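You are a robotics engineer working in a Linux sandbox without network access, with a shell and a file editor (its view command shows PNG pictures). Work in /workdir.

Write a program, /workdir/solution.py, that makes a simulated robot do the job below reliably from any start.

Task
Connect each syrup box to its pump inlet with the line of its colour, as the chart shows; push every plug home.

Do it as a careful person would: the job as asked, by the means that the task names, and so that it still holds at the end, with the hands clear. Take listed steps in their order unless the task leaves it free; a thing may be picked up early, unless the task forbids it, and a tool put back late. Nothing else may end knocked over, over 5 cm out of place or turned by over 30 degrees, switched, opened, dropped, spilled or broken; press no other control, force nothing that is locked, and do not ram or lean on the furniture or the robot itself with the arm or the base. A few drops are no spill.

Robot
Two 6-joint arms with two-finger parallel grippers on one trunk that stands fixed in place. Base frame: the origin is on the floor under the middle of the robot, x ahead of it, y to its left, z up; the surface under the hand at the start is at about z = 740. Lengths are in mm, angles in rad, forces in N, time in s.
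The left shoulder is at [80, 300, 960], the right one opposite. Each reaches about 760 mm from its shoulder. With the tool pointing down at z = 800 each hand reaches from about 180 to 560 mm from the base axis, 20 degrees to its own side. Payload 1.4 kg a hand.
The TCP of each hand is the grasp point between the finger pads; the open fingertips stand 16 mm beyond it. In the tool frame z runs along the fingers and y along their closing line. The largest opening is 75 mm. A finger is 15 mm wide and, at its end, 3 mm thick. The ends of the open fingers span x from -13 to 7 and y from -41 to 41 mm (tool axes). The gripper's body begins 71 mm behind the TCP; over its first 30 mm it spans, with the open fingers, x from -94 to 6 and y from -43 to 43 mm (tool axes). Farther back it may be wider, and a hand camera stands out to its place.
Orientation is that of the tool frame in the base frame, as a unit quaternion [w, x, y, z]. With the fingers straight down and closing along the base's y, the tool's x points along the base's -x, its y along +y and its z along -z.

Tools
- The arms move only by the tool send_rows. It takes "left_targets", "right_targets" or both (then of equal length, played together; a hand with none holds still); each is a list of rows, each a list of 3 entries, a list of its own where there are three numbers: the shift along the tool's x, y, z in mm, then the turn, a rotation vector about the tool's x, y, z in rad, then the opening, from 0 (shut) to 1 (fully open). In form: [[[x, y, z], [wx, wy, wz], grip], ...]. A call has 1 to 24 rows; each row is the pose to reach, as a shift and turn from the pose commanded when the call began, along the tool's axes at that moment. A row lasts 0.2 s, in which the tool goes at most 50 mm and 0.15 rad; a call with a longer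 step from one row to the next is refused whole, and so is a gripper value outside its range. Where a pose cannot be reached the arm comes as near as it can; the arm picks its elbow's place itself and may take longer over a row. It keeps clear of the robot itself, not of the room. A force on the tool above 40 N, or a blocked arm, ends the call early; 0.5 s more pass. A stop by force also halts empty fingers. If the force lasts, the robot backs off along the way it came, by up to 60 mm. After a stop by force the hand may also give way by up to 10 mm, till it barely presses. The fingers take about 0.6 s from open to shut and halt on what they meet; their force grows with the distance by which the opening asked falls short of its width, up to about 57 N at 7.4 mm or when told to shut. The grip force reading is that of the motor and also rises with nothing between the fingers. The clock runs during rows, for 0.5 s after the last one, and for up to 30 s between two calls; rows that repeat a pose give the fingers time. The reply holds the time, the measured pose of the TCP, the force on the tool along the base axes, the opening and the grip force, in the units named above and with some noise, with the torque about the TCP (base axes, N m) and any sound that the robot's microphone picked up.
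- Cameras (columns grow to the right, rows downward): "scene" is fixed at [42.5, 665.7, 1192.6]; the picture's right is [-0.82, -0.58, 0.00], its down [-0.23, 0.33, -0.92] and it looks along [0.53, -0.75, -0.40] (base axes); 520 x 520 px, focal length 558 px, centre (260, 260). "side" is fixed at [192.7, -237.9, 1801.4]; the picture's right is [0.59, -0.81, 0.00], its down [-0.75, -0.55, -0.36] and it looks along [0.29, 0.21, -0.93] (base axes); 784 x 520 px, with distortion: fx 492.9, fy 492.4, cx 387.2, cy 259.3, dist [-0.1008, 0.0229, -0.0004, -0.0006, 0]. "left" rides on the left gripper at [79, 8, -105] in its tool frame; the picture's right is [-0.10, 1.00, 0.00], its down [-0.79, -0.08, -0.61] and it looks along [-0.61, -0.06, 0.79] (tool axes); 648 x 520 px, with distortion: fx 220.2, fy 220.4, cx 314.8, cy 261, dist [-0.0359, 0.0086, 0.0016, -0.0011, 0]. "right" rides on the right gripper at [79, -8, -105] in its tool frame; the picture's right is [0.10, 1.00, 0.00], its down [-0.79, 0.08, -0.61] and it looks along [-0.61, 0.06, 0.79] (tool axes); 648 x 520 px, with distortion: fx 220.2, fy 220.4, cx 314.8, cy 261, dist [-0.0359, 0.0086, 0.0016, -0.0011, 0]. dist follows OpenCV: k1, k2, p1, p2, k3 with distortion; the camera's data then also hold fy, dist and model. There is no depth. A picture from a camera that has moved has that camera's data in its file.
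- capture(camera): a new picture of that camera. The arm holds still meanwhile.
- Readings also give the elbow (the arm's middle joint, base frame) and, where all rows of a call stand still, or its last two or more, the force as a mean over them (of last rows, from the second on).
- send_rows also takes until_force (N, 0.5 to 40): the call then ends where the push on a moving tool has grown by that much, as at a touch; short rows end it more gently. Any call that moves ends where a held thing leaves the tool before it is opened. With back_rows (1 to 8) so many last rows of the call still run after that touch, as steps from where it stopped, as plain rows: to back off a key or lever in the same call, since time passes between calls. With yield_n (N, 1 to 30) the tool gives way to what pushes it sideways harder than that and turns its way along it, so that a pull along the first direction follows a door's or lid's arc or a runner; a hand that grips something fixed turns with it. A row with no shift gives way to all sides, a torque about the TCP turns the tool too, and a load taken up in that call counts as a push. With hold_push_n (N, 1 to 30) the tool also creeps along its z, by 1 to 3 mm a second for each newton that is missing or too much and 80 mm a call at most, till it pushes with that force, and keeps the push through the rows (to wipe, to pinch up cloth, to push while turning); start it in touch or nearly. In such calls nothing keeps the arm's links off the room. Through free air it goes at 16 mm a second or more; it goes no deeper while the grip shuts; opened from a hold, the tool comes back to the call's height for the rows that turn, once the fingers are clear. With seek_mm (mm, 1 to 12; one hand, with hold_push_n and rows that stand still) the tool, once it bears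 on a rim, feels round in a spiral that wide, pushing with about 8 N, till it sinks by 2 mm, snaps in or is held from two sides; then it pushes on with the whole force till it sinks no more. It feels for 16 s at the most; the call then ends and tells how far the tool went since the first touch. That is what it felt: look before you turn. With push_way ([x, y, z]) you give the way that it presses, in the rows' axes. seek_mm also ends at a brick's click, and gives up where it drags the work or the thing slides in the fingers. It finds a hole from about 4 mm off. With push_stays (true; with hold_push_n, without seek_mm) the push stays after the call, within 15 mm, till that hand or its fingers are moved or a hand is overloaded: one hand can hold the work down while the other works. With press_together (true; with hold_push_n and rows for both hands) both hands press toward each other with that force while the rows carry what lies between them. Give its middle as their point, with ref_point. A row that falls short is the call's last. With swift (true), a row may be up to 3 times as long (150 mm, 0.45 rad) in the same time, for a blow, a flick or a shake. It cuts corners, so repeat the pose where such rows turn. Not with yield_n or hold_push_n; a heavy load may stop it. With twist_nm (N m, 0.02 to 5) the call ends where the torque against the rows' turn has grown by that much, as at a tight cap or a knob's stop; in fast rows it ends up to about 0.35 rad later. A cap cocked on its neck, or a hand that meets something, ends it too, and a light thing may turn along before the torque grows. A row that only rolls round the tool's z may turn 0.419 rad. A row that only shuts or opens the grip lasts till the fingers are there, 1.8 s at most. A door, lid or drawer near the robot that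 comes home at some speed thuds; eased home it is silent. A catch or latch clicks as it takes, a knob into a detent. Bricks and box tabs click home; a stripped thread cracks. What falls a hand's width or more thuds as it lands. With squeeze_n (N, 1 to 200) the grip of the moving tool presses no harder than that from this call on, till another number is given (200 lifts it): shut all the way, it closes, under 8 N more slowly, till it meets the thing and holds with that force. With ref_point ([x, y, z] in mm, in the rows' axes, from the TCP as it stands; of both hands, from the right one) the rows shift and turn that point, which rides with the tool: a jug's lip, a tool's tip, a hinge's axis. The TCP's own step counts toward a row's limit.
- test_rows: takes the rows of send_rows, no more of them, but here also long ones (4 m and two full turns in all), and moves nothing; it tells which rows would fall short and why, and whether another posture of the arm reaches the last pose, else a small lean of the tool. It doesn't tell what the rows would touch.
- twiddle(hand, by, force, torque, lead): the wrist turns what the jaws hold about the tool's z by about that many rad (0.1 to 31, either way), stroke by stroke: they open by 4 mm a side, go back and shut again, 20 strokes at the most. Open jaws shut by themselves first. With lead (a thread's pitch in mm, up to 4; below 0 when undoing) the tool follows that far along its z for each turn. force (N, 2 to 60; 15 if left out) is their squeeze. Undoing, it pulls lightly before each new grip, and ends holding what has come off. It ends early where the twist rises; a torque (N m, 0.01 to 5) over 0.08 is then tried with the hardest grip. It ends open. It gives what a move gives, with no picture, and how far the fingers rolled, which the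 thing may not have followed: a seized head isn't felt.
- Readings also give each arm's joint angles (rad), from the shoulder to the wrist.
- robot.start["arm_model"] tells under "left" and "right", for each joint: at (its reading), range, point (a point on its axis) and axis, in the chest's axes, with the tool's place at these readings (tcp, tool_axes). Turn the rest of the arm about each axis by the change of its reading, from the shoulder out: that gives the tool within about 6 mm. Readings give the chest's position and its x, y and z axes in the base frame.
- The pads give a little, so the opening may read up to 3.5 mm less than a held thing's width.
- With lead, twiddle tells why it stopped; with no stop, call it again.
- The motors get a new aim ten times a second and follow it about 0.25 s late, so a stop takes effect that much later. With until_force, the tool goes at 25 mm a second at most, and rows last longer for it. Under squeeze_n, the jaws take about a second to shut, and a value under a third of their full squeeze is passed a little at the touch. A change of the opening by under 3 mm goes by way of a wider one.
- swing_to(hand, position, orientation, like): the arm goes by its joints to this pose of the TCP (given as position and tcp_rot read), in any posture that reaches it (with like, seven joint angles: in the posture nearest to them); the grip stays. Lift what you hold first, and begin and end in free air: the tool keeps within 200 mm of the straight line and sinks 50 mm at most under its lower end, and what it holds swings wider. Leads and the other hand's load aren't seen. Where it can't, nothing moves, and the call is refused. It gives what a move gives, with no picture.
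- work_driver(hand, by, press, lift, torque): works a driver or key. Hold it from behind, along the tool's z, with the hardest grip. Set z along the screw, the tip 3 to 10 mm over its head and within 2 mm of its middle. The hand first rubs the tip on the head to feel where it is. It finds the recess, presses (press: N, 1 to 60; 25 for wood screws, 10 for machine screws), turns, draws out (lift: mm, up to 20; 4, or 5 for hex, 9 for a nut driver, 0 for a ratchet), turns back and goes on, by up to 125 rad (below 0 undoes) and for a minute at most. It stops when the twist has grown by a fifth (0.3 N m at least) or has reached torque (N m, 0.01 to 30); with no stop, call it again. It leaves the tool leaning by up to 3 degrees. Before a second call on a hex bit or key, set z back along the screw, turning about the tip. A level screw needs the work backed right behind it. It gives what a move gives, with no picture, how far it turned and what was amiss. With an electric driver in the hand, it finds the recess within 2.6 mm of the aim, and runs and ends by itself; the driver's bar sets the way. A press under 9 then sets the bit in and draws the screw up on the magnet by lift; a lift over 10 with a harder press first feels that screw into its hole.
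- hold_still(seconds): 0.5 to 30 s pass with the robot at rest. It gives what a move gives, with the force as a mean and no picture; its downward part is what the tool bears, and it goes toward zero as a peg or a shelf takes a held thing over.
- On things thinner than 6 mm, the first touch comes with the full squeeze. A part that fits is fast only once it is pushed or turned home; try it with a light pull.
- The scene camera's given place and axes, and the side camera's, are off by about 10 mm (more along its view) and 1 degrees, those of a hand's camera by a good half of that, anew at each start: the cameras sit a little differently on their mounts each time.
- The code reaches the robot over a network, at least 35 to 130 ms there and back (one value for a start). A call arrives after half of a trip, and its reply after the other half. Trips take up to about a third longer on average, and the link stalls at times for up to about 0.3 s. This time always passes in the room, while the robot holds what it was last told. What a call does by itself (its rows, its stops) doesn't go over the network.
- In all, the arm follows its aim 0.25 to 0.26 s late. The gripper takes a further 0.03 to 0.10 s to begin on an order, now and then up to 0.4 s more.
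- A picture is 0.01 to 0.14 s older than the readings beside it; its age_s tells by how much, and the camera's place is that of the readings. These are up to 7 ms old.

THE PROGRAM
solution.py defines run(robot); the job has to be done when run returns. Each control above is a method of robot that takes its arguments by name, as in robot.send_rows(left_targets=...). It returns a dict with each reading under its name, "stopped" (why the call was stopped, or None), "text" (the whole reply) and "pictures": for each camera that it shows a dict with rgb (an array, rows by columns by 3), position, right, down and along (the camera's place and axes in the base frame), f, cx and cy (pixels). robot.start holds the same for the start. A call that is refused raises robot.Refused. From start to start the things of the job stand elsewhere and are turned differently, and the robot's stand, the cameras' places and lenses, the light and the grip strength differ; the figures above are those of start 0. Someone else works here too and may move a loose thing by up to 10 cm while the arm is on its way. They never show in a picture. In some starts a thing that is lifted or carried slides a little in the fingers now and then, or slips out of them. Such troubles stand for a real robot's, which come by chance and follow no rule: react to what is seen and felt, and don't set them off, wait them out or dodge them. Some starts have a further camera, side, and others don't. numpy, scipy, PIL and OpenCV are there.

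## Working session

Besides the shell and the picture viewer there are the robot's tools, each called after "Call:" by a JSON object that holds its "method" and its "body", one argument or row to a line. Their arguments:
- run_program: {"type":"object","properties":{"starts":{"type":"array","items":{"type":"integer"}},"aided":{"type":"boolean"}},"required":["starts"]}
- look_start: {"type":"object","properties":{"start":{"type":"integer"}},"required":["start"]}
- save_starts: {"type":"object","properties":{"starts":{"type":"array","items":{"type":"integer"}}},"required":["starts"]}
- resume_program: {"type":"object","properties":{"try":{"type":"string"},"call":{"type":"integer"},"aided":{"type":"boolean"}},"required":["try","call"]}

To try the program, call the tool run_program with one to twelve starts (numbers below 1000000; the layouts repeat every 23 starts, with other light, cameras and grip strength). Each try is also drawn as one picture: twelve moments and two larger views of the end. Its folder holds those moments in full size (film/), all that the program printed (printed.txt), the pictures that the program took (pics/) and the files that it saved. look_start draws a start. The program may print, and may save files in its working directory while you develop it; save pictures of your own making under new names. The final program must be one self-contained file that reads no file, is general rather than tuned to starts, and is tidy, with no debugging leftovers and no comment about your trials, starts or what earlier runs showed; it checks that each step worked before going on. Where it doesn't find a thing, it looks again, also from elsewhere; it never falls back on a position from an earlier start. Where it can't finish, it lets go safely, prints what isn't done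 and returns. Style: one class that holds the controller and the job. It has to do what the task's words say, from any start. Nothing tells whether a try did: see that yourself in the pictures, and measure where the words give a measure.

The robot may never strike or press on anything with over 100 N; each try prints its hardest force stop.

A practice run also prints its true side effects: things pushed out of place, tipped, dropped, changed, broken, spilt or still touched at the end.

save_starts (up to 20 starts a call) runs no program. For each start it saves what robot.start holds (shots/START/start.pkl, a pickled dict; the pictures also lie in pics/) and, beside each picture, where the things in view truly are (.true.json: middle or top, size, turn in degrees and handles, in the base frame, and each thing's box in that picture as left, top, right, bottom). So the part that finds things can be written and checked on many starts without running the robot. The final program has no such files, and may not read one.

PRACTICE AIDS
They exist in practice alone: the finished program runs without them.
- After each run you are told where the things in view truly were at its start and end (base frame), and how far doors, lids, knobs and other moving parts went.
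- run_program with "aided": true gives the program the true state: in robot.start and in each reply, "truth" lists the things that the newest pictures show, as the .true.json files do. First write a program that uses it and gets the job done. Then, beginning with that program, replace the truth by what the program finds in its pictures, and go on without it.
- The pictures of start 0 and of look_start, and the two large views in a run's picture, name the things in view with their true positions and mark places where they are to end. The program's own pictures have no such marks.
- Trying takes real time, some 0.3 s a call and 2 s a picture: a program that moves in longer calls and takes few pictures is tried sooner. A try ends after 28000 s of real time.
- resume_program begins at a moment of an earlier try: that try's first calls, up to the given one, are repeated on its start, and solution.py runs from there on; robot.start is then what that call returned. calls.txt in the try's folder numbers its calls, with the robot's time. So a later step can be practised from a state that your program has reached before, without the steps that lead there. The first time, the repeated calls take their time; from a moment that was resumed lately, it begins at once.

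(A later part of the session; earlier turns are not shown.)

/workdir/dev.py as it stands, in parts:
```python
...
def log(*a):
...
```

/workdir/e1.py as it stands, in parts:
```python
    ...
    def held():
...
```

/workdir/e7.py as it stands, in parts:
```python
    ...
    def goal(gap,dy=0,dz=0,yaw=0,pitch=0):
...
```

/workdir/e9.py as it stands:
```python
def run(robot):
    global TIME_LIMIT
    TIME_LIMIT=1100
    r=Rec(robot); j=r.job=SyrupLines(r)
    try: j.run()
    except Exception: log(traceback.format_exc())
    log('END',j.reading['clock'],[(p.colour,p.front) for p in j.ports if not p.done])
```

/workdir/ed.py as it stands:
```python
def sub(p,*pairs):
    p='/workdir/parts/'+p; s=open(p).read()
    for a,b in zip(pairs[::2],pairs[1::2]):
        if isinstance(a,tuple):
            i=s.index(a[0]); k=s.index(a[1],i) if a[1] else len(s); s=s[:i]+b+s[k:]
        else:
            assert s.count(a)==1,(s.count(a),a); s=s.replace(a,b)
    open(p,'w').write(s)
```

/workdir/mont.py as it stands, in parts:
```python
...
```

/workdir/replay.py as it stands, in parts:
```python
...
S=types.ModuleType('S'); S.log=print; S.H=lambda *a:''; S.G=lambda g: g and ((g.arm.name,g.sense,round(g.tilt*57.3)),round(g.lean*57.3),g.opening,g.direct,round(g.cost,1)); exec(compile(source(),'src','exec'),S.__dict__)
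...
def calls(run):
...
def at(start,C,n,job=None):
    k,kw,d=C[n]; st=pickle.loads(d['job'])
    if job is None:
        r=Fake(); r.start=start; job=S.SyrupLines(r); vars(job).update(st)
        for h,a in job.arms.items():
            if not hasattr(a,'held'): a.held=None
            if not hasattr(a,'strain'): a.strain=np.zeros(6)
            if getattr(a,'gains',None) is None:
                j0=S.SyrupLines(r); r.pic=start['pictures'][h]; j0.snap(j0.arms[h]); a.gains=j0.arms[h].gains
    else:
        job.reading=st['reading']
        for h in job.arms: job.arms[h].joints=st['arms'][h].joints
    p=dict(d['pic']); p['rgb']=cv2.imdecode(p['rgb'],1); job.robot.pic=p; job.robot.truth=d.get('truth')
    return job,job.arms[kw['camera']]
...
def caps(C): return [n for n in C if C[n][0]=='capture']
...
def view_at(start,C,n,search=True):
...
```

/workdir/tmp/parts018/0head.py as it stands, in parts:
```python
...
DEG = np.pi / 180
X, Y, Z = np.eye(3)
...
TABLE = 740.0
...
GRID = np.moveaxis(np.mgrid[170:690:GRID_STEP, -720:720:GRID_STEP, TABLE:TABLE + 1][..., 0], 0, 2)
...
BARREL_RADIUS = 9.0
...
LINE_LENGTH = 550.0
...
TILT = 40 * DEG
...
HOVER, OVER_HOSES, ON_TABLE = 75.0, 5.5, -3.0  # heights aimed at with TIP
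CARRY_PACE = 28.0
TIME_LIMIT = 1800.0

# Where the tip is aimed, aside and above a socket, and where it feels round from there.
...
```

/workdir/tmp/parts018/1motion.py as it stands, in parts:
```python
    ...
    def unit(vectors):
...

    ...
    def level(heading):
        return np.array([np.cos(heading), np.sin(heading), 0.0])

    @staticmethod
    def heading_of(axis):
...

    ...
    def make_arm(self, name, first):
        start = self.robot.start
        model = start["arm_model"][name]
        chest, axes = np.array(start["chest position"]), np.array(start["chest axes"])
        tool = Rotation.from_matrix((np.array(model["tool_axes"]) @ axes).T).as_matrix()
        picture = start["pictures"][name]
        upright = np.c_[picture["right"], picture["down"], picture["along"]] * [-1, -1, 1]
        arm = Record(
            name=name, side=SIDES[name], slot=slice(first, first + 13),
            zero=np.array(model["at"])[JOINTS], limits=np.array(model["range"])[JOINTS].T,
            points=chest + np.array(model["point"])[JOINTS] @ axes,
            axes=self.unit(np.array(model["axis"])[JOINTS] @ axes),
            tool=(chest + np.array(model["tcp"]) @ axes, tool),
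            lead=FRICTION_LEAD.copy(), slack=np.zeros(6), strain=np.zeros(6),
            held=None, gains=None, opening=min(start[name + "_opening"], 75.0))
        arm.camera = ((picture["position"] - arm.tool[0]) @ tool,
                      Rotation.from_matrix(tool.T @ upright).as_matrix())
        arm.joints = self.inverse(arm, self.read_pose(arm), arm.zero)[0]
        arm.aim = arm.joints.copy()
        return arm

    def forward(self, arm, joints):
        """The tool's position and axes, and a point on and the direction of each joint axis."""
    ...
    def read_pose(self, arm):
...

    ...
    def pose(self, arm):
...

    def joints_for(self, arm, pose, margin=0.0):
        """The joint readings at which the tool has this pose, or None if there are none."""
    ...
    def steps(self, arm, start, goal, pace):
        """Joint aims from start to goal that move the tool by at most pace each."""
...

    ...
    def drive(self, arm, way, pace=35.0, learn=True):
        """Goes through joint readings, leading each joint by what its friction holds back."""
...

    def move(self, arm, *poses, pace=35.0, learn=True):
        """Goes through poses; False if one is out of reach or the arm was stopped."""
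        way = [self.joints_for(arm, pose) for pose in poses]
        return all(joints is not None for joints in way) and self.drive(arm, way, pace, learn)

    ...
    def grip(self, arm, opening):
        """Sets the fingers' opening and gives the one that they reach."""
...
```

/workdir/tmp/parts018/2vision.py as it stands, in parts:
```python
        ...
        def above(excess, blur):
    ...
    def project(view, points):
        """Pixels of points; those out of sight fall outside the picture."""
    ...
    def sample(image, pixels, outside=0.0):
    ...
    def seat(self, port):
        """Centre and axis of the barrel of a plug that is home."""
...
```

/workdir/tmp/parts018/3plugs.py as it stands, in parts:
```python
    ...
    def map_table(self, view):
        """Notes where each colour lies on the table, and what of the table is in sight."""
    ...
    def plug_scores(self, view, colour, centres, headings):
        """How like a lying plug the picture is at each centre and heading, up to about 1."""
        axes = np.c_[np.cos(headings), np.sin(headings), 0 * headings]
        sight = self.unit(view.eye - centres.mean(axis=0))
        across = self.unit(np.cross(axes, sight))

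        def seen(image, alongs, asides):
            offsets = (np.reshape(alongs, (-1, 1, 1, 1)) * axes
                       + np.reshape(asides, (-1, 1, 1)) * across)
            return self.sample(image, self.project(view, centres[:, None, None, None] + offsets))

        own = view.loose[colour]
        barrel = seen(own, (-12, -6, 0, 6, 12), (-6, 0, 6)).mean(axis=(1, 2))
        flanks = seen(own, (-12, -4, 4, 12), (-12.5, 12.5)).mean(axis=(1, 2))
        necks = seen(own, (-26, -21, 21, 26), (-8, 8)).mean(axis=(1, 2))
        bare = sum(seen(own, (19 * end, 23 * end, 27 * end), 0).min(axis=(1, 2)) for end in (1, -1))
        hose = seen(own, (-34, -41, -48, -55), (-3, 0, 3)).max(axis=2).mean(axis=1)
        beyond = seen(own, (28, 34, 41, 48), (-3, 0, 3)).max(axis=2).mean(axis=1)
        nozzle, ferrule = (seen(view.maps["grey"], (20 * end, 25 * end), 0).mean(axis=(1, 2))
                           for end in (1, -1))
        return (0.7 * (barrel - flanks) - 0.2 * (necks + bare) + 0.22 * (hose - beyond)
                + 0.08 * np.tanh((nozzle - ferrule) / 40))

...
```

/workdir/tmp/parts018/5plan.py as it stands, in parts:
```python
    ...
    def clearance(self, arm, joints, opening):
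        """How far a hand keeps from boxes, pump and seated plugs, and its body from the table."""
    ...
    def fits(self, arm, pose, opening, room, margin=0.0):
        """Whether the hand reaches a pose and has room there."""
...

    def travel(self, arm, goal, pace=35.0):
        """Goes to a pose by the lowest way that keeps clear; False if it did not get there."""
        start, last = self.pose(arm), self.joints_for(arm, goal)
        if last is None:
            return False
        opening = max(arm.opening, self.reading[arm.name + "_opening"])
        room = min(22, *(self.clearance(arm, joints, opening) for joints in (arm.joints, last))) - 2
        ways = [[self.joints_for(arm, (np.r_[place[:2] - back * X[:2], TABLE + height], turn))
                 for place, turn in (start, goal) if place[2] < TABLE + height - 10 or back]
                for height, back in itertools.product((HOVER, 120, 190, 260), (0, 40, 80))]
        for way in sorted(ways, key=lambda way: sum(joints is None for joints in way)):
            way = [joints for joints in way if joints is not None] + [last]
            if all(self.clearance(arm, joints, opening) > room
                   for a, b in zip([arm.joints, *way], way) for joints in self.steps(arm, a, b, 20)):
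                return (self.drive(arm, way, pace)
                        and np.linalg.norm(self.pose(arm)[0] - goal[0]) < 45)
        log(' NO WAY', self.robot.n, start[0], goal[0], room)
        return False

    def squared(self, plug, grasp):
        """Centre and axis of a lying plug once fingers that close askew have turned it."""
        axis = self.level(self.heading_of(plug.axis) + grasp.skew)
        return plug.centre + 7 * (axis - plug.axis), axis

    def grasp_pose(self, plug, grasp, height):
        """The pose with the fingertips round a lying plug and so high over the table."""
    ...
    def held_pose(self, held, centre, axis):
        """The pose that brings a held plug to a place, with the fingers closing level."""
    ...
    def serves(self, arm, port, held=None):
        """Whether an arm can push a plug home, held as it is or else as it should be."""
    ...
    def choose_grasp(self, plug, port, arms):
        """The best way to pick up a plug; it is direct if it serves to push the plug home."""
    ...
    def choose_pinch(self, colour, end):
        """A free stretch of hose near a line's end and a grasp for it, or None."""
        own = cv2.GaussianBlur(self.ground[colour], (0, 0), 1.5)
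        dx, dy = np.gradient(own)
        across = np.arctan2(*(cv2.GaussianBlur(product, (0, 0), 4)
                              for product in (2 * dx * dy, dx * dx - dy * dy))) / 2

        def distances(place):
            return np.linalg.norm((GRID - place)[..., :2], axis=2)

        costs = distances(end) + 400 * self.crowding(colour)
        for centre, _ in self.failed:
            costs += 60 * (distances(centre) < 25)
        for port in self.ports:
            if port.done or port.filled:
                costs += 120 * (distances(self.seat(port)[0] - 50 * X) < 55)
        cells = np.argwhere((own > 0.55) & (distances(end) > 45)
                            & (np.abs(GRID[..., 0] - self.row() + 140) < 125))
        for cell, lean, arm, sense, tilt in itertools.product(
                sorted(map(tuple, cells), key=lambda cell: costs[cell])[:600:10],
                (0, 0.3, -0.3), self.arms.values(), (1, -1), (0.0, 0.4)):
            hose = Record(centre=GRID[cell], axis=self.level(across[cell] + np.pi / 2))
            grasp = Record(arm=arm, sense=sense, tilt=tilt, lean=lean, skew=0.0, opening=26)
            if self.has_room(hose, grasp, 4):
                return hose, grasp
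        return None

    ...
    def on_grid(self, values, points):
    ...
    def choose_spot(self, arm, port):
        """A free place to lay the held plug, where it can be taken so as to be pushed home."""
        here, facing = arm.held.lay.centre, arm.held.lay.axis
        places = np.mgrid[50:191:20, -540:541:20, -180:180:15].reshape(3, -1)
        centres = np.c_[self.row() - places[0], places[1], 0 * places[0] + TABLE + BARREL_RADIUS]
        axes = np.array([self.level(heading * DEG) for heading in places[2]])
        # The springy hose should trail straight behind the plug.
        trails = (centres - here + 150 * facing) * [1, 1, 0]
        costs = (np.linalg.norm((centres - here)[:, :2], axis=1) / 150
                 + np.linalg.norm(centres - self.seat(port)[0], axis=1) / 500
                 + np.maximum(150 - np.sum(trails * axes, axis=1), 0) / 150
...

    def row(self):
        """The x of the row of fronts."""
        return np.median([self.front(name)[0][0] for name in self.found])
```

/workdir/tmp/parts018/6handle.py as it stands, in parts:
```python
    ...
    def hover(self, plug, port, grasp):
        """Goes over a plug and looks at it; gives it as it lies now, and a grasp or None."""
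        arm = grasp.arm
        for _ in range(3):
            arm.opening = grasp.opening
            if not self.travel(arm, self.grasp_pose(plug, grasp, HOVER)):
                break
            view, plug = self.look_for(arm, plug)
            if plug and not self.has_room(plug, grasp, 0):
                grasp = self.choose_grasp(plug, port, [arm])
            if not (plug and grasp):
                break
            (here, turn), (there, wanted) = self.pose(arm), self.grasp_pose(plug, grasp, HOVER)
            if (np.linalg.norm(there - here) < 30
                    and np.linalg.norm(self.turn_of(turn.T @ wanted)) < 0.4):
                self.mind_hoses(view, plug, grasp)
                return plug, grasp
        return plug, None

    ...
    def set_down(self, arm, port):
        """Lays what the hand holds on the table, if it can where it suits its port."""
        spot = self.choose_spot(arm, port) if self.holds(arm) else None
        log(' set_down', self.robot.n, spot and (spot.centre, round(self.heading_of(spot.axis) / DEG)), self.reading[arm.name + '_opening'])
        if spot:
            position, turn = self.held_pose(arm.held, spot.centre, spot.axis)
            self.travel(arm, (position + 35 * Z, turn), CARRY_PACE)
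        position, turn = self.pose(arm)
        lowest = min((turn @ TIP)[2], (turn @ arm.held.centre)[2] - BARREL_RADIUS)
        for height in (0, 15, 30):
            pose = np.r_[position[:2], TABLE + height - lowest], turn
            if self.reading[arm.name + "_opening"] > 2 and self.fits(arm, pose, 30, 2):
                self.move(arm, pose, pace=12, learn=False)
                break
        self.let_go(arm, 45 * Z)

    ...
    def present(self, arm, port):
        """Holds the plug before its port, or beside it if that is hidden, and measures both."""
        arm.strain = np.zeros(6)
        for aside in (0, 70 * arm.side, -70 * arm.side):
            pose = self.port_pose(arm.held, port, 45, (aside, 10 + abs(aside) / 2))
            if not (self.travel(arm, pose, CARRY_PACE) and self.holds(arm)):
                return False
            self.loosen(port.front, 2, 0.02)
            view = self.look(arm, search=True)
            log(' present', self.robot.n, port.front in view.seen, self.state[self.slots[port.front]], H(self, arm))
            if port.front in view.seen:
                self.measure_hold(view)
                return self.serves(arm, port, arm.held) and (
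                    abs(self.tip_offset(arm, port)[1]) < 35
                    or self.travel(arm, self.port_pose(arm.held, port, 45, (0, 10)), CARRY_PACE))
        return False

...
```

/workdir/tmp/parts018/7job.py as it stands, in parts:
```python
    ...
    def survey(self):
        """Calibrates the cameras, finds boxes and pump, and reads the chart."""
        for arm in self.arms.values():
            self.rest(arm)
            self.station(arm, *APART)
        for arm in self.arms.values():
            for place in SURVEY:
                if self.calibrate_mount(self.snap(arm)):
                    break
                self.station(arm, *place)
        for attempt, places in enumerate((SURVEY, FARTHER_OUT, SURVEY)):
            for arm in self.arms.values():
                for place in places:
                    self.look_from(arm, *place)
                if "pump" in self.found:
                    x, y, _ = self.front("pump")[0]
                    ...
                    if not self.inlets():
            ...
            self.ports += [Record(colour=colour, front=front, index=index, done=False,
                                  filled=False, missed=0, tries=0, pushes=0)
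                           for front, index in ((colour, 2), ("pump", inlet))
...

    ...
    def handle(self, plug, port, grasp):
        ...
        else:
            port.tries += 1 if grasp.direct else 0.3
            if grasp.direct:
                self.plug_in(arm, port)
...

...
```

View /workdir/tmp/a.jpg

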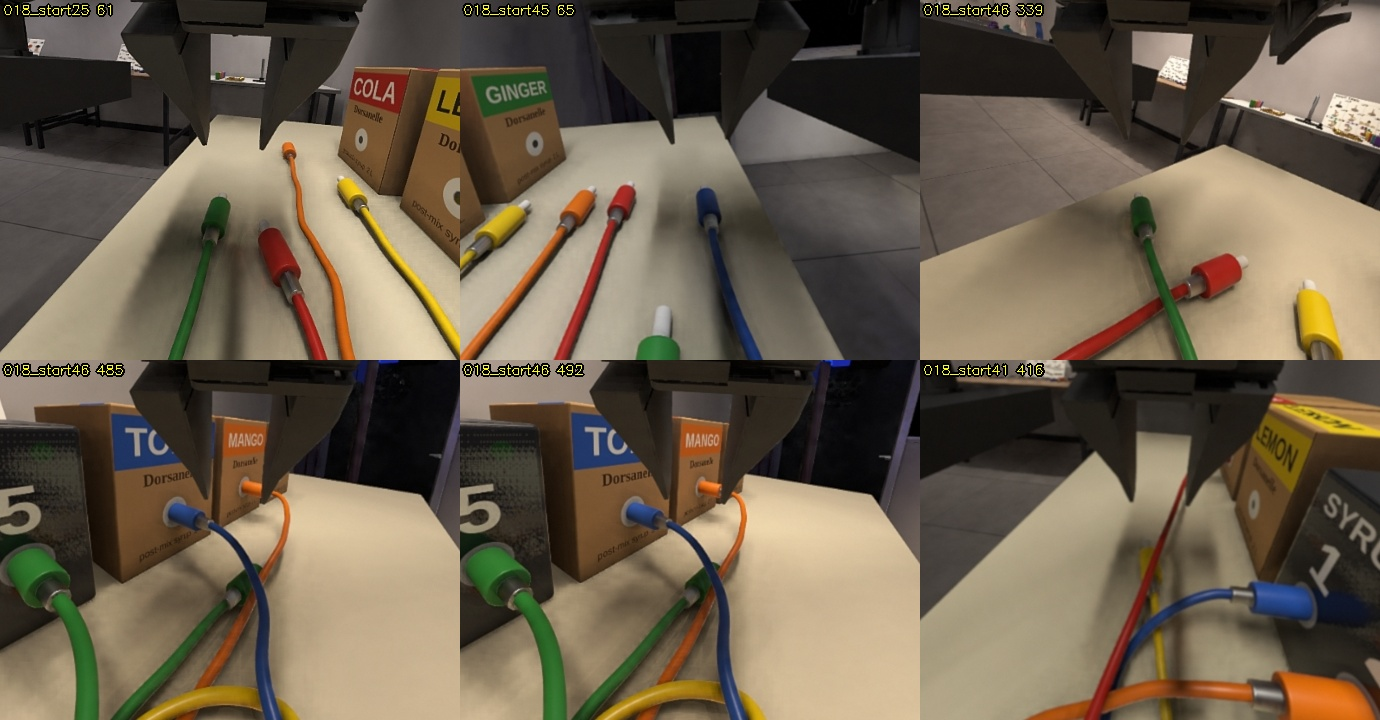

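```bash
cd /workdir && grep -h "passed its limit" runs/018*/log.txt | cut -c1-330; cat > /tmp/p.py <<'E'
from replay import *
s,C=calls('018_start28')
j,arm=at(s,C,327)
for n in range(326,338):
    k,kw,d=C[n]; h='left'
    print(n,k,len(kw.get(h+'_targets',[])),d.get(h+'_position'),d.get(h+'_force'),d.get(h+'_opening'),d.get(h+'_joint angles'),d.get('right_position'),d.get('right_force'))
print(np.array([r[0]+r[1] for r in C[332][1]['left_targets']]))
print(arm.limits)
E
python3 /tmp/p.py; grep -h "#125 ~" runs/018_start36/log.txt
```

```text
#267 STOPPED stopped in row 1 (right hand): the force on the tool passed its limit at 40 N (the readings are from after the stop); the commanded pose is now the measured one
#332 STOPPED stopped in row 4 (left hand): the force on the tool passed its limit at 40 N (the readings are from after the stop); the commanded pose is now the measured one
#424 STOPPED stopped in row 6 (left hand): the force on the tool passed its limit at 40 N (the readings are from after the stop); the commanded pose is now the measured one
#382 STOPPED stopped in row 6 (right hand): the force on the tool passed its limit at 42 N (the readings are from after the stop); the commanded pose is now the measured one
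#386 STOPPED stopped in row 6 (right hand): the force on the tool passed its limit at 40 N (the readings are from after the stop); the commanded pose is now the measured one
#54 STOPPED stopped in row 6 (right hand): the force on the tool passed its limit at 40 N (the readings are from after the stop); the commanded pose is now the measured one
#267 STOPPED stopped in row 6 (right hand): the force on the tool passed its limit at 40 N (the readings are from after the stop); the commanded pose is now the measured one
#456 STOPPED stopped in row 8 (right hand): the force on the tool passed its limit at 40 N (the readings are from after the stop); the commanded pose is now the measured one
#336 STOPPED stopped in row 1 (right hand): the force on the tool passed its limit at 40 N (the readings are from after the stop); the commanded pose is now the measured one
#86 STOPPED stopped in row 5 (right hand): the force on the tool passed its limit at 42 N (the readings are from after the stop); the commanded pose is now the measured one
#90 STOPPED stopped in row 5 (right hand): the force on the tool passed its limit at 42 N (the readings are from after the stop); the commanded pose is now the measured one
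326 send_rows 15 [346.9, 116.7, 830.6] [-0.8, 2.7, 0.3] 35.2 [0.754, 0.586, 0.0, 1.726, 1.127, 2.183, 1.969] [336.0, -321.9, 920.6] [0.1, 0.2, 1.6]
327 capture 0 None None None None None None
328 send_rows 6 [343.1, 116.4, 781.2] [1.1, 0.5, 1.0] 30.1 [0.768, 0.668, 0.0, 1.819, 0.93, 2.201, 1.92] [335.6, -321.8, 920.4] [-0.5, 0.0, 1.1]
329 send_rows 7 [341.9, 115.8, 759.3] [0.8, -0.7, 0.7] 30.1 [0.77, 0.723, 0.0, 1.833, 0.864, 2.197, 1.913] [335.5, -321.9, 920.2] [0.0, 0.6, 0.5]
330 send_rows 2 [341.4, 116.2, 759.2] [0.1, 1.3, 0.6] 17.8 [0.77, 0.723, 0.0, 1.833, 0.866, 2.196, 1.911] [335.4, -321.9, 920.1] [0.3, -0.7, 0.4]
331 send_rows 7 [341.7, 118.9, 804.3] [0.3, -0.1, -2.2] 17.3 [0.763, 0.62, 0.0, 1.794, 1.019, 2.192, 1.927] [335.3, -321.9, 919.9] [0.2, 0.2, 0.3]
332 send_rows 17 [351.4, 148.4, 799.2] [-1.2, 1.6, -0.8] 17.4 [0.623, 0.538, 0.0, 1.911, 0.85, 2.103, 1.682] [335.3, -321.5, 920.0] [0.0, 0.5, 0.6]
333 swing_to 0 [350.0, 149.2, 799.2] [-0.4, 0.8, 0.2] 17.2 [0.623, 0.538, 0.0, 1.911, 0.859, 2.103, 1.693] [335.3, -321.5, 920.0] [0.1, 0.9, 0.2]
334 swing_to 0 [350.4, 150.0, 799.2] [-1.5, -0.6, 0.6] 17.0 [0.62, 0.538, 0.0, 1.911, 0.857, 2.103, 1.689] [335.4, -321.1, 919.9] [0.4, -0.6, 0.3]
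335 send_rows 7 [333.3, 127.5, 794.3] [0.7, -1.0, 0.8] 16.5 [0.771, 0.565, 0.0, 1.93, 0.869, 2.22, 1.822] [335.4, -321.1, 919.9] [0.2, 0.4, -0.7]
336 send_rows 6 [333.8, 129.2, 759.7] [0.4, -0.4, 0.9] 16.7 [0.771, 0.656, 0.0, 1.96, 0.75, 2.232, 1.827] [335.4, -321.1, 919.9] [0.0, -0.6, 0.1]
337 send_rows 2 [333.1, 130.3, 758.2] [0.5, -0.5, 1.4] 29.8 [0.771, 0.66, 0.0, 1.96, 0.752, 2.232, 1.827] [335.4, -321.1, 919.9] [0.0, 0.2, -0.9]
[[  -6.89    2.51   12.53    0.      0.07    0.06]
 [ -14.5     5.06   24.27    0.02    0.13    0.12]
 [ -22.92    7.74   35.42    0.05    0.19    0.18]
 [ -32.21   10.65   46.14    0.09    0.24    0.24]
 [ -42.37   13.91   56.57    0.15    0.28    0.3 ]
 [ -53.39   17.6    66.8     0.21    0.3     0.36]
 [ -65.23   21.81   76.89    0.28    0.31    0.42]
 [ -77.85   26.6    86.82    0.36    0.31    0.48]
 [ -91.19   32.01   96.55    0.44    0.28    0.55]
 [-105.21   38.08  105.98    0.51    0.24    0.61]
 [-119.89   44.84  114.94    0.58    0.19    0.68]
 [-135.17   52.32  123.25    0.64    0.11    0.75]
 [-151.     60.57  130.68    0.7     0.02    0.82]
 [-160.74   65.89  134.61    0.72   -0.03    0.86]
 [-165.34   68.48  136.28    0.73   -0.06    0.89]
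 [-167.32   69.61  136.96    0.74   -0.08    0.9 ]
 [-167.32   69.61  136.96    0.74   -0.08    0.9 ]]
[[-2.58 -1.54  0.03 -1.54  0.03 -2.06]
 [ 3.02  2.06  3.05  1.54  3.11  2.06]]
```

```bash
cd /workdir && cat > /tmp/p.py <<'E'
from ed import sub
sub('5plan.py',
('        here, facing = arm.held.lay.centre','    def row(self)'),
'''        lay = arm.held.lay
        here = lay.centre if port.front == "pump" else self.pose(arm)[0]
        backs, ys, twists = np.mgrid[50:191:20, -540:541:20, -45:46:15].reshape(3, -1)
        centres = np.c_[self.row() - backs, ys, np.full(len(ys), TABLE + BARREL_RADIUS)]
        # Once a plug is let go, its springy hose turns it most of the way back into line.
        trails = (centres - lay.centre + 150 * lay.axis)[:, :2]
        laid, sprung = (self.level(self.heading_of(trails.T) + share * twists * DEG)
                        for share in (1, 0.15))
        costs = (self.distance(centres, here) / 150 + self.distance(centres, self.seat(port)[0]) / 400
                 + np.maximum(150 - np.linalg.norm(trails, axis=1), 0) / 100
                 + (twists / 150) ** 2 - (laid - sprung)[:, 0] / 5)
        crowding = self.crowding(port.colour)
        for along in (-25, 0, 25):
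            costs += 8 * self.on_grid(crowding, centres + along * sprung)
        for centre in port.spots:
            costs += 1.5 * (self.distance(centres, centre) < 45)
        for other in self.ports:
            if other.colour == port.colour and other.done:
                spans = self.distance(centres - 100 * laid, self.seat(other)[0] - 100 * X)
                costs += np.maximum(spans - (LINE_LENGTH - 150), 0) / 10
        grasps = [Record(arm=taker, sense=1, tilt=TILT, lean=0.0, skew=skew)
                  for taker in self.arms.values() if self.serves(taker, port) for skew in (0.3, -0.3)]
        fallback = None
        for i in np.argsort(costs)[:2000]:
            spot, then = (Record(centre=centres[i], axis=axes[i]) for axes in (laid, sprung))
            over = self.held_pose(arm.held, spot.centre + 12 * Z, spot.axis)
            if not self.fits(arm, over, 30, 10, 0.03):
                continue
            if any(self.fits(grasp.arm, self.grasp_pose(then, grasp, 0), 35, 8, 0.06)
                   for grasp in grasps):
                return spot
            if not fallback and self.distance(spot.centre, lay.centre) > 80:
                fallback = spot
        return fallback

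''',
('''    def travel(self''','''    def squared('''),
'''    def travel(self, arm, goal):
        """Goes to a pose by the lowest way that keeps clear; False if it did not get there."""
        start, last = self.pose(arm), self.joints_for(arm, goal)
        if last is None:
            return False
        opening = max(arm.opening, self.reading[arm.name + "_opening"])
        room = min(22, *(self.clearance(arm, joints, opening) for joints in (arm.joints, last))) - 2
        ways = [[self.joints_for(arm, (np.r_[place[:2] - back * X[:2], TABLE + height], turn))
                 for place, turn in (start, goal) if place[2] < TABLE + height - 10 or back]
                for height, back in itertools.product((HOVER, 120, 190, 260), (0, 40, 80))]
        for way in sorted(ways, key=lambda way: sum(joints is None for joints in way)):
            way = [joints for joints in way if joints is not None] + [last]
            path = [joints for a, b in zip([arm.joints, *way], way)
                    for joints in self.steps(arm, a, b, 20)]
            if all(self.clearance(arm, joints, opening) > room for joints in path):
                if arm.held:
                    return self.carry(arm, path)
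                return self.drive(arm, way) and self.lag(arm, last) < MOST_LAG
        log(' NO WAY', self.robot.n, start[0], goal[0], room)
        return False

    def carry(self, arm, path):
        """Takes a plug along a path in short legs, and gives up where a caught line holds it."""
        for leg in np.array_split(path, (len(path) + 3) // 4):
            if not self.drive(arm, list(leg), CARRY_PACE) or self.lag(arm, leg[-1]) > arm.leash:
                log('  held back', self.robot.n, round(self.lag(arm, leg[-1])))
                return False
            if self.lag(arm, leg[-1]) > 12: log('  lag', round(self.lag(arm, leg[-1])))
        return True

''',
'''
        def distances(place):
            return np.linalg.norm((GRID - place)[..., :2], axis=2)

        costs = distances(end)''','''        costs = self.distance(GRID, end)''',
'60 * (distances(centre) < 25)','60 * (self.distance(GRID, centre) < 25)',
'(distances(self.seat(port)[0] - 50 * X) < 55)','(self.distance(GRID, self.seat(port)[0] - 50 * X) < 55)',
'(distances(end) > 45)','(self.distance(GRID, end) > 45)')
sub('1motion.py',
'''        return np.array([np.cos(heading), np.sin(heading), 0.0])
''','''        return np.stack([np.cos(heading), np.sin(heading), 0.0 * heading], -1)

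    @staticmethod
    def distance(points, place):
        """How far points are from a place, seen from above."""
        return np.linalg.norm((points - place)[..., :2], axis=-1)
''',
'''    def move(self, arm''','''    def lag(self, arm, joints):
        """How far the tool is from where these joint readings would have it."""
        return np.linalg.norm(self.read_pose(arm)[0] - self.forward(arm, joints)[0])

    def move(self, arm''',
'held=None, gains=None, opening=','held=None, leash=MOST_LAG, gains=None, opening=')
sub('3plugs.py','np.c_[np.cos(headings), np.sin(headings), 0 * headings]','self.level(headings)')
sub('0head.py','CARRY_PACE = 28.0\n','CARRY_PACE = 28.0\nLEAST_LAG, MOST_LAG = 20.0, 45.0  # a hand is held back; at a first try and at the last\n')
sub('6handle.py',
'''        arm.opening = grasp.opening
        if self.move(arm, close, pace=20) and np.linalg.norm(self.pose(arm)[0] - close[0]) < 16:
''','''        arm.opening = 3  # shut fingers come down between hanging hoses, and then part them
        if self.move(arm, close, pace=20) and np.linalg.norm(self.pose(arm)[0] - close[0]) < 16:
            self.grip(arm, grasp.opening)
''',
'self.travel(arm, (position + 35 * Z, turn), CARRY_PACE)','self.travel(arm, (position + 35 * Z, turn))\n            port.spots.append(spot.centre)',
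'self.travel(arm, pose, CARRY_PACE)','self.travel(arm, pose)')
sub('7job.py','tries=0, pushes=0)','tries=0, pushes=0, spots=[])',
'''            port.tries += 1 if grasp.direct else 0.3
''','''            arm.leash = min(LEAST_LAG + 6 * port.tries, MOST_LAG)
            port.tries += 1 if grasp.direct else 0.3
''')
E
python3 /tmp/p.py; cat > t_spot.py <<'E'
from replay import *
import t_sd,time
for r,n,c,a,s,b,rel,kind in t_sd.D:
    if not(rel and r.startswith('018')) or (r,n) not in [('018_start34',285),('018_start41',327),('018_start41',435),('018_start46',199),('018_start46',215),('018_start46',231),('018_start46',444),('018_start45',326),('018_start28',301),('018_start41',312),('018_start40',317),('018_start24',205),('018_start49',239),('018_start50',368)]: continue
    st,C=calls(r); m=max(k for k in caps(C) if k<n); j,arm=at(st,C,m)
    two=[k for k in caps(C) if k<m and C[k][1]['camera']]; 
    sc=[]
    for k in two[::-1]:
        jj,v=view_at(st,C,k); 
        if v.opening>70: jj.map_table(v); sc.append(v)
        if len(sc)==2: break
    j.ground={col:np.max([j.sample(v.loose[col],j.project(v,S.GRID+4*S.Z))*(v.arm.side*S.GRID[...,1]>-80) for v in sc],axis=0) for col in S.COLOURS}
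    port=[p for p in j.ports if p.colour==c and p.front==kind.split()[0]][0]; port.spots=[]
    plug=S.Record(colour=c,centre=np.array(a[:3]),axis=j.level(a[3]*S.DEG)); g=j.choose_grasp(plug,port,[arm])
    P,R=j.grasp_pose(plug,g,0); cc,ax=j.squared(plug,g); arm.held=S.Record(colour=c,lay=plug,centre=(cc-P)@R*[1,0,1],axis=j.unit(ax@R*[1,0,1]))
    o=[];t=time.time()
    for _ in range(3):
        sp=j.choose_spot(arm,port); port.spots.append(sp.centre); tr=sp.centre-plug.centre+150*plug.axis
        o.append([*sp.centre[:2].astype(int).tolist(),round(j.heading_of(sp.axis)/S.DEG),round(j.heading_of(tr)/S.DEG)])
    print(r,n,c,kind[:20],'from',[int(x) for x in a[:2]+a[3:]],'old',[int(x) for x in s[:2]+s[3:]],'new',o,'%.1fs'%((time.time()-t)/3))
E
timeout 550 python3 t_spot.py
```

```text
018_start24 205 red pump ('right', 1, 10 from [372, -275, -106] old [402, -200, -90] new [[341, -200, -91, -136], [401, -200, -69, -99], [461, -200, -85, -55]] 1.0s
018_start28 301 red red ('right', 1, 25) from [343, 102, 109] old [370, 140, 75] new [[390, 140, 60, 90], [370, 200, 65, 95], [390, 140, 60, 90]] 0.4s
018_start34 285 yellow yellow ('left', 1, - from [397, 120, 103] old [387, 140, 75] new [[407, 240, 95, 95], [367, 280, 72, 102], [327, 320, 77, 107]] 0.6s
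018_start40 317 orange orange ('right', -1, from [451, -221, -120] old [456, -220, -90] new [[416, -320, -86, -116], [376, -360, -89, -119], [416, -320, -86, -116]] 1.3s
018_start41 312 red red ('right', 1, 25) from [278, 52, 112] old [326, 80, 60] new [[366, 120, 51, 81], [346, 180, 57, 87], [406, 180, 60, 75]] 0.8s
018_start41 327 yellow yellow ('left', 1, - from [423, 114, 103] old [386, 140, 75] new [[386, 260, 74, 104], [346, 300, 78, 108], [386, 340, 71, 101]] 1.0s
018_start41 435 yellow yellow ('left', 1, 2 from [385, 146, 107] old [386, 160, 75] new [[406, 200, 66, 96], [406, 260, 50, 95], [346, 280, 76, 106]] 0.4s
018_start45 326 green green ('left', 1, 25 from [328, -5, -112] old [367, -140, -75] new [[387, -140, -59, -89], [387, -200, -59, -89], [407, -20, -37, -82]] 0.5s
018_start46 199 green pump ('left', 1, 25) from [441, 277, 89] old [373, 200, 75] new [[393, -180, -68, -98], [433, 200, 79, 94], [373, 200, 87, 132]] 2.6s
018_start46 215 green pump ('left', -1, 25 from [338, 236, 125] old [353, 200, 120] new [[353, 200, 84, 129], [433, 200, 129, 84], [353, 200, 84, 129]] 1.3s
018_start46 231 green pump ('left', -1, 25 from [335, 216, 141] old [353, 200, 120] new [[353, 200, 96, 141], [433, 200, 88, 103], [353, 200, 96, 141]] 1.0s
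018_start46 444 green pump ('left', 1, -5) from [491, 351, 113] old [353, -40, -60] new [[413, 320, 112, 142], [413, 380, 99, 129], [493, 440, 74, 104]] 5.1s
018_start49 239 green pump ('left', 1, 25) from [404, 234, 74] old [440, 200, 60] new [[440, 200, 40, 55], [380, 200, 51, 81], [480, 140, 8, 23]] 0.2s
018_start50 368 yellow yellow ('left', -1,  from [429, 172, 100] old [406, 240, 90] new [[366, 300, 78, 108], [326, 340, 82, 112], [386, 380, 86, 101]] 1.7s
```

```bash
cd /workdir && cat > /tmp/p.py <<'E'
from ed import sub
sub('5plan.py','1.5 * (self.distance(centres, centre) < 45)','3 * (self.distance(centres, centre) < 45)',
'''        fallback = None
''','''        costs += 20 * np.all([grasp.arm.side * ys < -170 for grasp in grasps], axis=0)
        fallback = None
''')
E
python3 /tmp/p.py; timeout 550 python3 t_spot.py | grep -E "start46|start49|start28|start24"; sed -i 's/pushes=0)/pushes=0,spots=[])/' t_mock.py; timeout 200 python3 t_mock.py 2>&1 | grep -v '   ?' | cut -c1-150 | head -24
```

```text
018_start24 205 red pump ('right', 1, 10 from [372, -275, -106] old [402, -200, -90] new [[401, -160, -82, -112], [441, -120, 66, 21], [401, -160, -82, -112]] 1.0s
018_start28 301 red red ('right', 1, 25) from [343, 102, 109] old [370, 140, 75] new [[390, 140, 60, 90], [370, 200, 65, 95], [350, -160, -64, -109]] 0.5s
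018_start46 199 green pump ('left', 1, 25) from [441, 277, 89] old [373, 200, 75] new [[393, -180, -68, -98], [473, 160, 73, 43], [393, -180, -68, -98]] 1.7s
018_start46 215 green pump ('left', -1, 25 from [338, 236, 125] old [353, 200, 120] new [[353, 160, 116, 146], [433, 160, 79, 79], [353, 160, 116, 146]] 1.1s
018_start46 231 green pump ('left', -1, 25 from [335, 216, 141] old [353, 200, 120] new [[453, 160, 87, 87], [453, 160, 87, 87], [453, 160, 87, 87]] 3.9s
018_start46 444 green pump ('left', 1, -5) from [491, 351, 113] old [353, -40, -60] new [[413, 160, -129, -159], [373, 120, -122, -152], [453, 120, -121, -136]] 7.6s
018_start49 239 green pump ('left', 1, 25) from [404, 234, 74] old [440, 200, 60] new [[460, 160, 21, 36], [480, 100, 5, 5], [360, 160, 61, 91]] 0.0s
T 1.9434282779693604
HANDLE 2 35.6 green pump (('left', 1, 40), 0, 33, True, 0.0)
 look_for 3 0.34 [(array([0., 0., 0.]), 93, np.float64(1.37), np.float64(0.75))]
  hoses 12.0
  clasp 7 (('left', 1, 40), 0, 26.0, True, 0.0) 5.5 [ 0.  0. -0.] width 16.5
 present 13 True [503.71 104.76  -0.02] 
  gap 11 15 True [-11.    0.    1.6] [ 0.  0. -0.  0.  0.  0.]
  gap 5 16 True [-5.   0.   1.6] [ 0.  0. -0.  0.  0.  0.]
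 INSERT FAILED 33
T 2.270458936691284
TUG 36 orange [ 486.83 -210.99  748.96] (array([464., -50., 740.]), 'left', 0.4, 0.3)
  hose -3 0.87
  width 16.5 [-122.52   59.46   -3.29]
T 4.112307786941528
TUG 54 red [ 364. -172.  740.] (array([ 366., -124.,  740.]), 'left', 0.4, 0)
  hose 0 0.28
 look_for 61 0.0 [(array([0., 0., 0.]), -97, np.float64(1.35), np.float64(0.7))]
  clasp 65 (('right', 1, 40), 20, 35, True, np.float64(1.1)) -3.0 [-0.13  0.04  0.07] width 16.5
 set_down 66 (array([ 371.65, -340.  ,  749.  ]), -78) 16.5
Traceback (most recent call last):
  File "/workdir/t_mock.py", line 29, in <module>
    p,port=pairs[2]; g=j.choose_grasp(p,port,j.arms.values()); g=j.pick(p,port,g); t=time.time(); j.set_down(g.arm,port); print('T',time.time()-t)
                                                                                                  ~~~~~~~~~~^^^^^^^^^^^^
  File "src", line 1232, in set_down
```

```bash
cd /workdir && sed -i 's/3 \* (self.distance(centres, centre) < 45)/2 * (self.distance(centres, centre) < 45)/' parts/5plan.py; grep -n "pushes" t_mock.py | cut -c1-200; timeout 200 python3 t_mock.py 2>&1 | tail -3 | cut -c1-200; grep -n "CARRY_PACE" parts/*.py
```

```text
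8:    j.ports=[S.Record(colour=c,front=f,index=i,done=False,tries=0,filled=False,missed=0,pushes=0,spots=[]) for c,k in dict(red=2, yellow=3, blue=0, orange=1, green=4).items() for f,i in((c,2),('pump
  File "src", line 968, in travel
  File "src", line 976, in carry
AttributeError: 'types.SimpleNamespace' object has no attribute 'leash'. Did you mean: 'lead'?
parts/0head.py:62:CARRY_PACE = 28.0
parts/5plan.py:68:            if not self.drive(arm, list(leg), CARRY_PACE) or self.lag(arm, leg[-1]) > arm.leash:
parts/6handle.py:204:                    or self.travel(arm, self.port_pose(arm.held, port, 45, (0, 10)), CARRY_PACE))
```

```bash
cd /workdir && sed -i 's/45, (0, 10)), CARRY_PACE))/45, (0, 10))))/' parts/6handle.py && sed -i "s/            if not hasattr(a,'held'): a.held=None/&\n            if not hasattr(a,'leash'): a.leash=45/" replay.py && timeout 300 python3 t_mock.py 2>&1 | grep -v '   ?' | cut -c1-120 | tail -12; python3 -m pyflakes --version 2>&1 | head -1; sed -i 's/TIME_LIMIT=1100/TIME_LIMIT=1300/' e9.py; rm -rf tmp/parts019 && cp -r parts tmp/parts019 && ./mk.sh e9.py
```

```text
  width 16.5 [-28.99  59.96  -2.21]
T 2.958925247192383
TUG 44 red [418. 126. 740.] (array([428.,  76., 740.]), 'left', 0.0, 0)
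  hose 2 0.69
  width 16.5 [ 14.1  -59.25   0.  ]
 look_for 60 0.0 [(array([0., 0., 0.]), 91, np.float64(1.41), np.float64(0.81))]
  clasp 64 (('left', 1, 40), -10, 35, True, np.float64(0.8)) -3.0 [-0.04  0.01 -0.02] width 16.5
 set_down 65 (array([442.63, 280.  , 749.  ]), 76) 16.5
T 0.3305349349975586
HANDLE 71 165.5999999999998 yellow yellow push_home
  at 0.0 [-2.    0.02  0.  ]
[np.True_, np.True_][np.True_, np.True_][np.True_, np.True_][np.True_, np.True_][np.True_, np.True_]Not done: red line n
python3.13: No module named pyflakes
```

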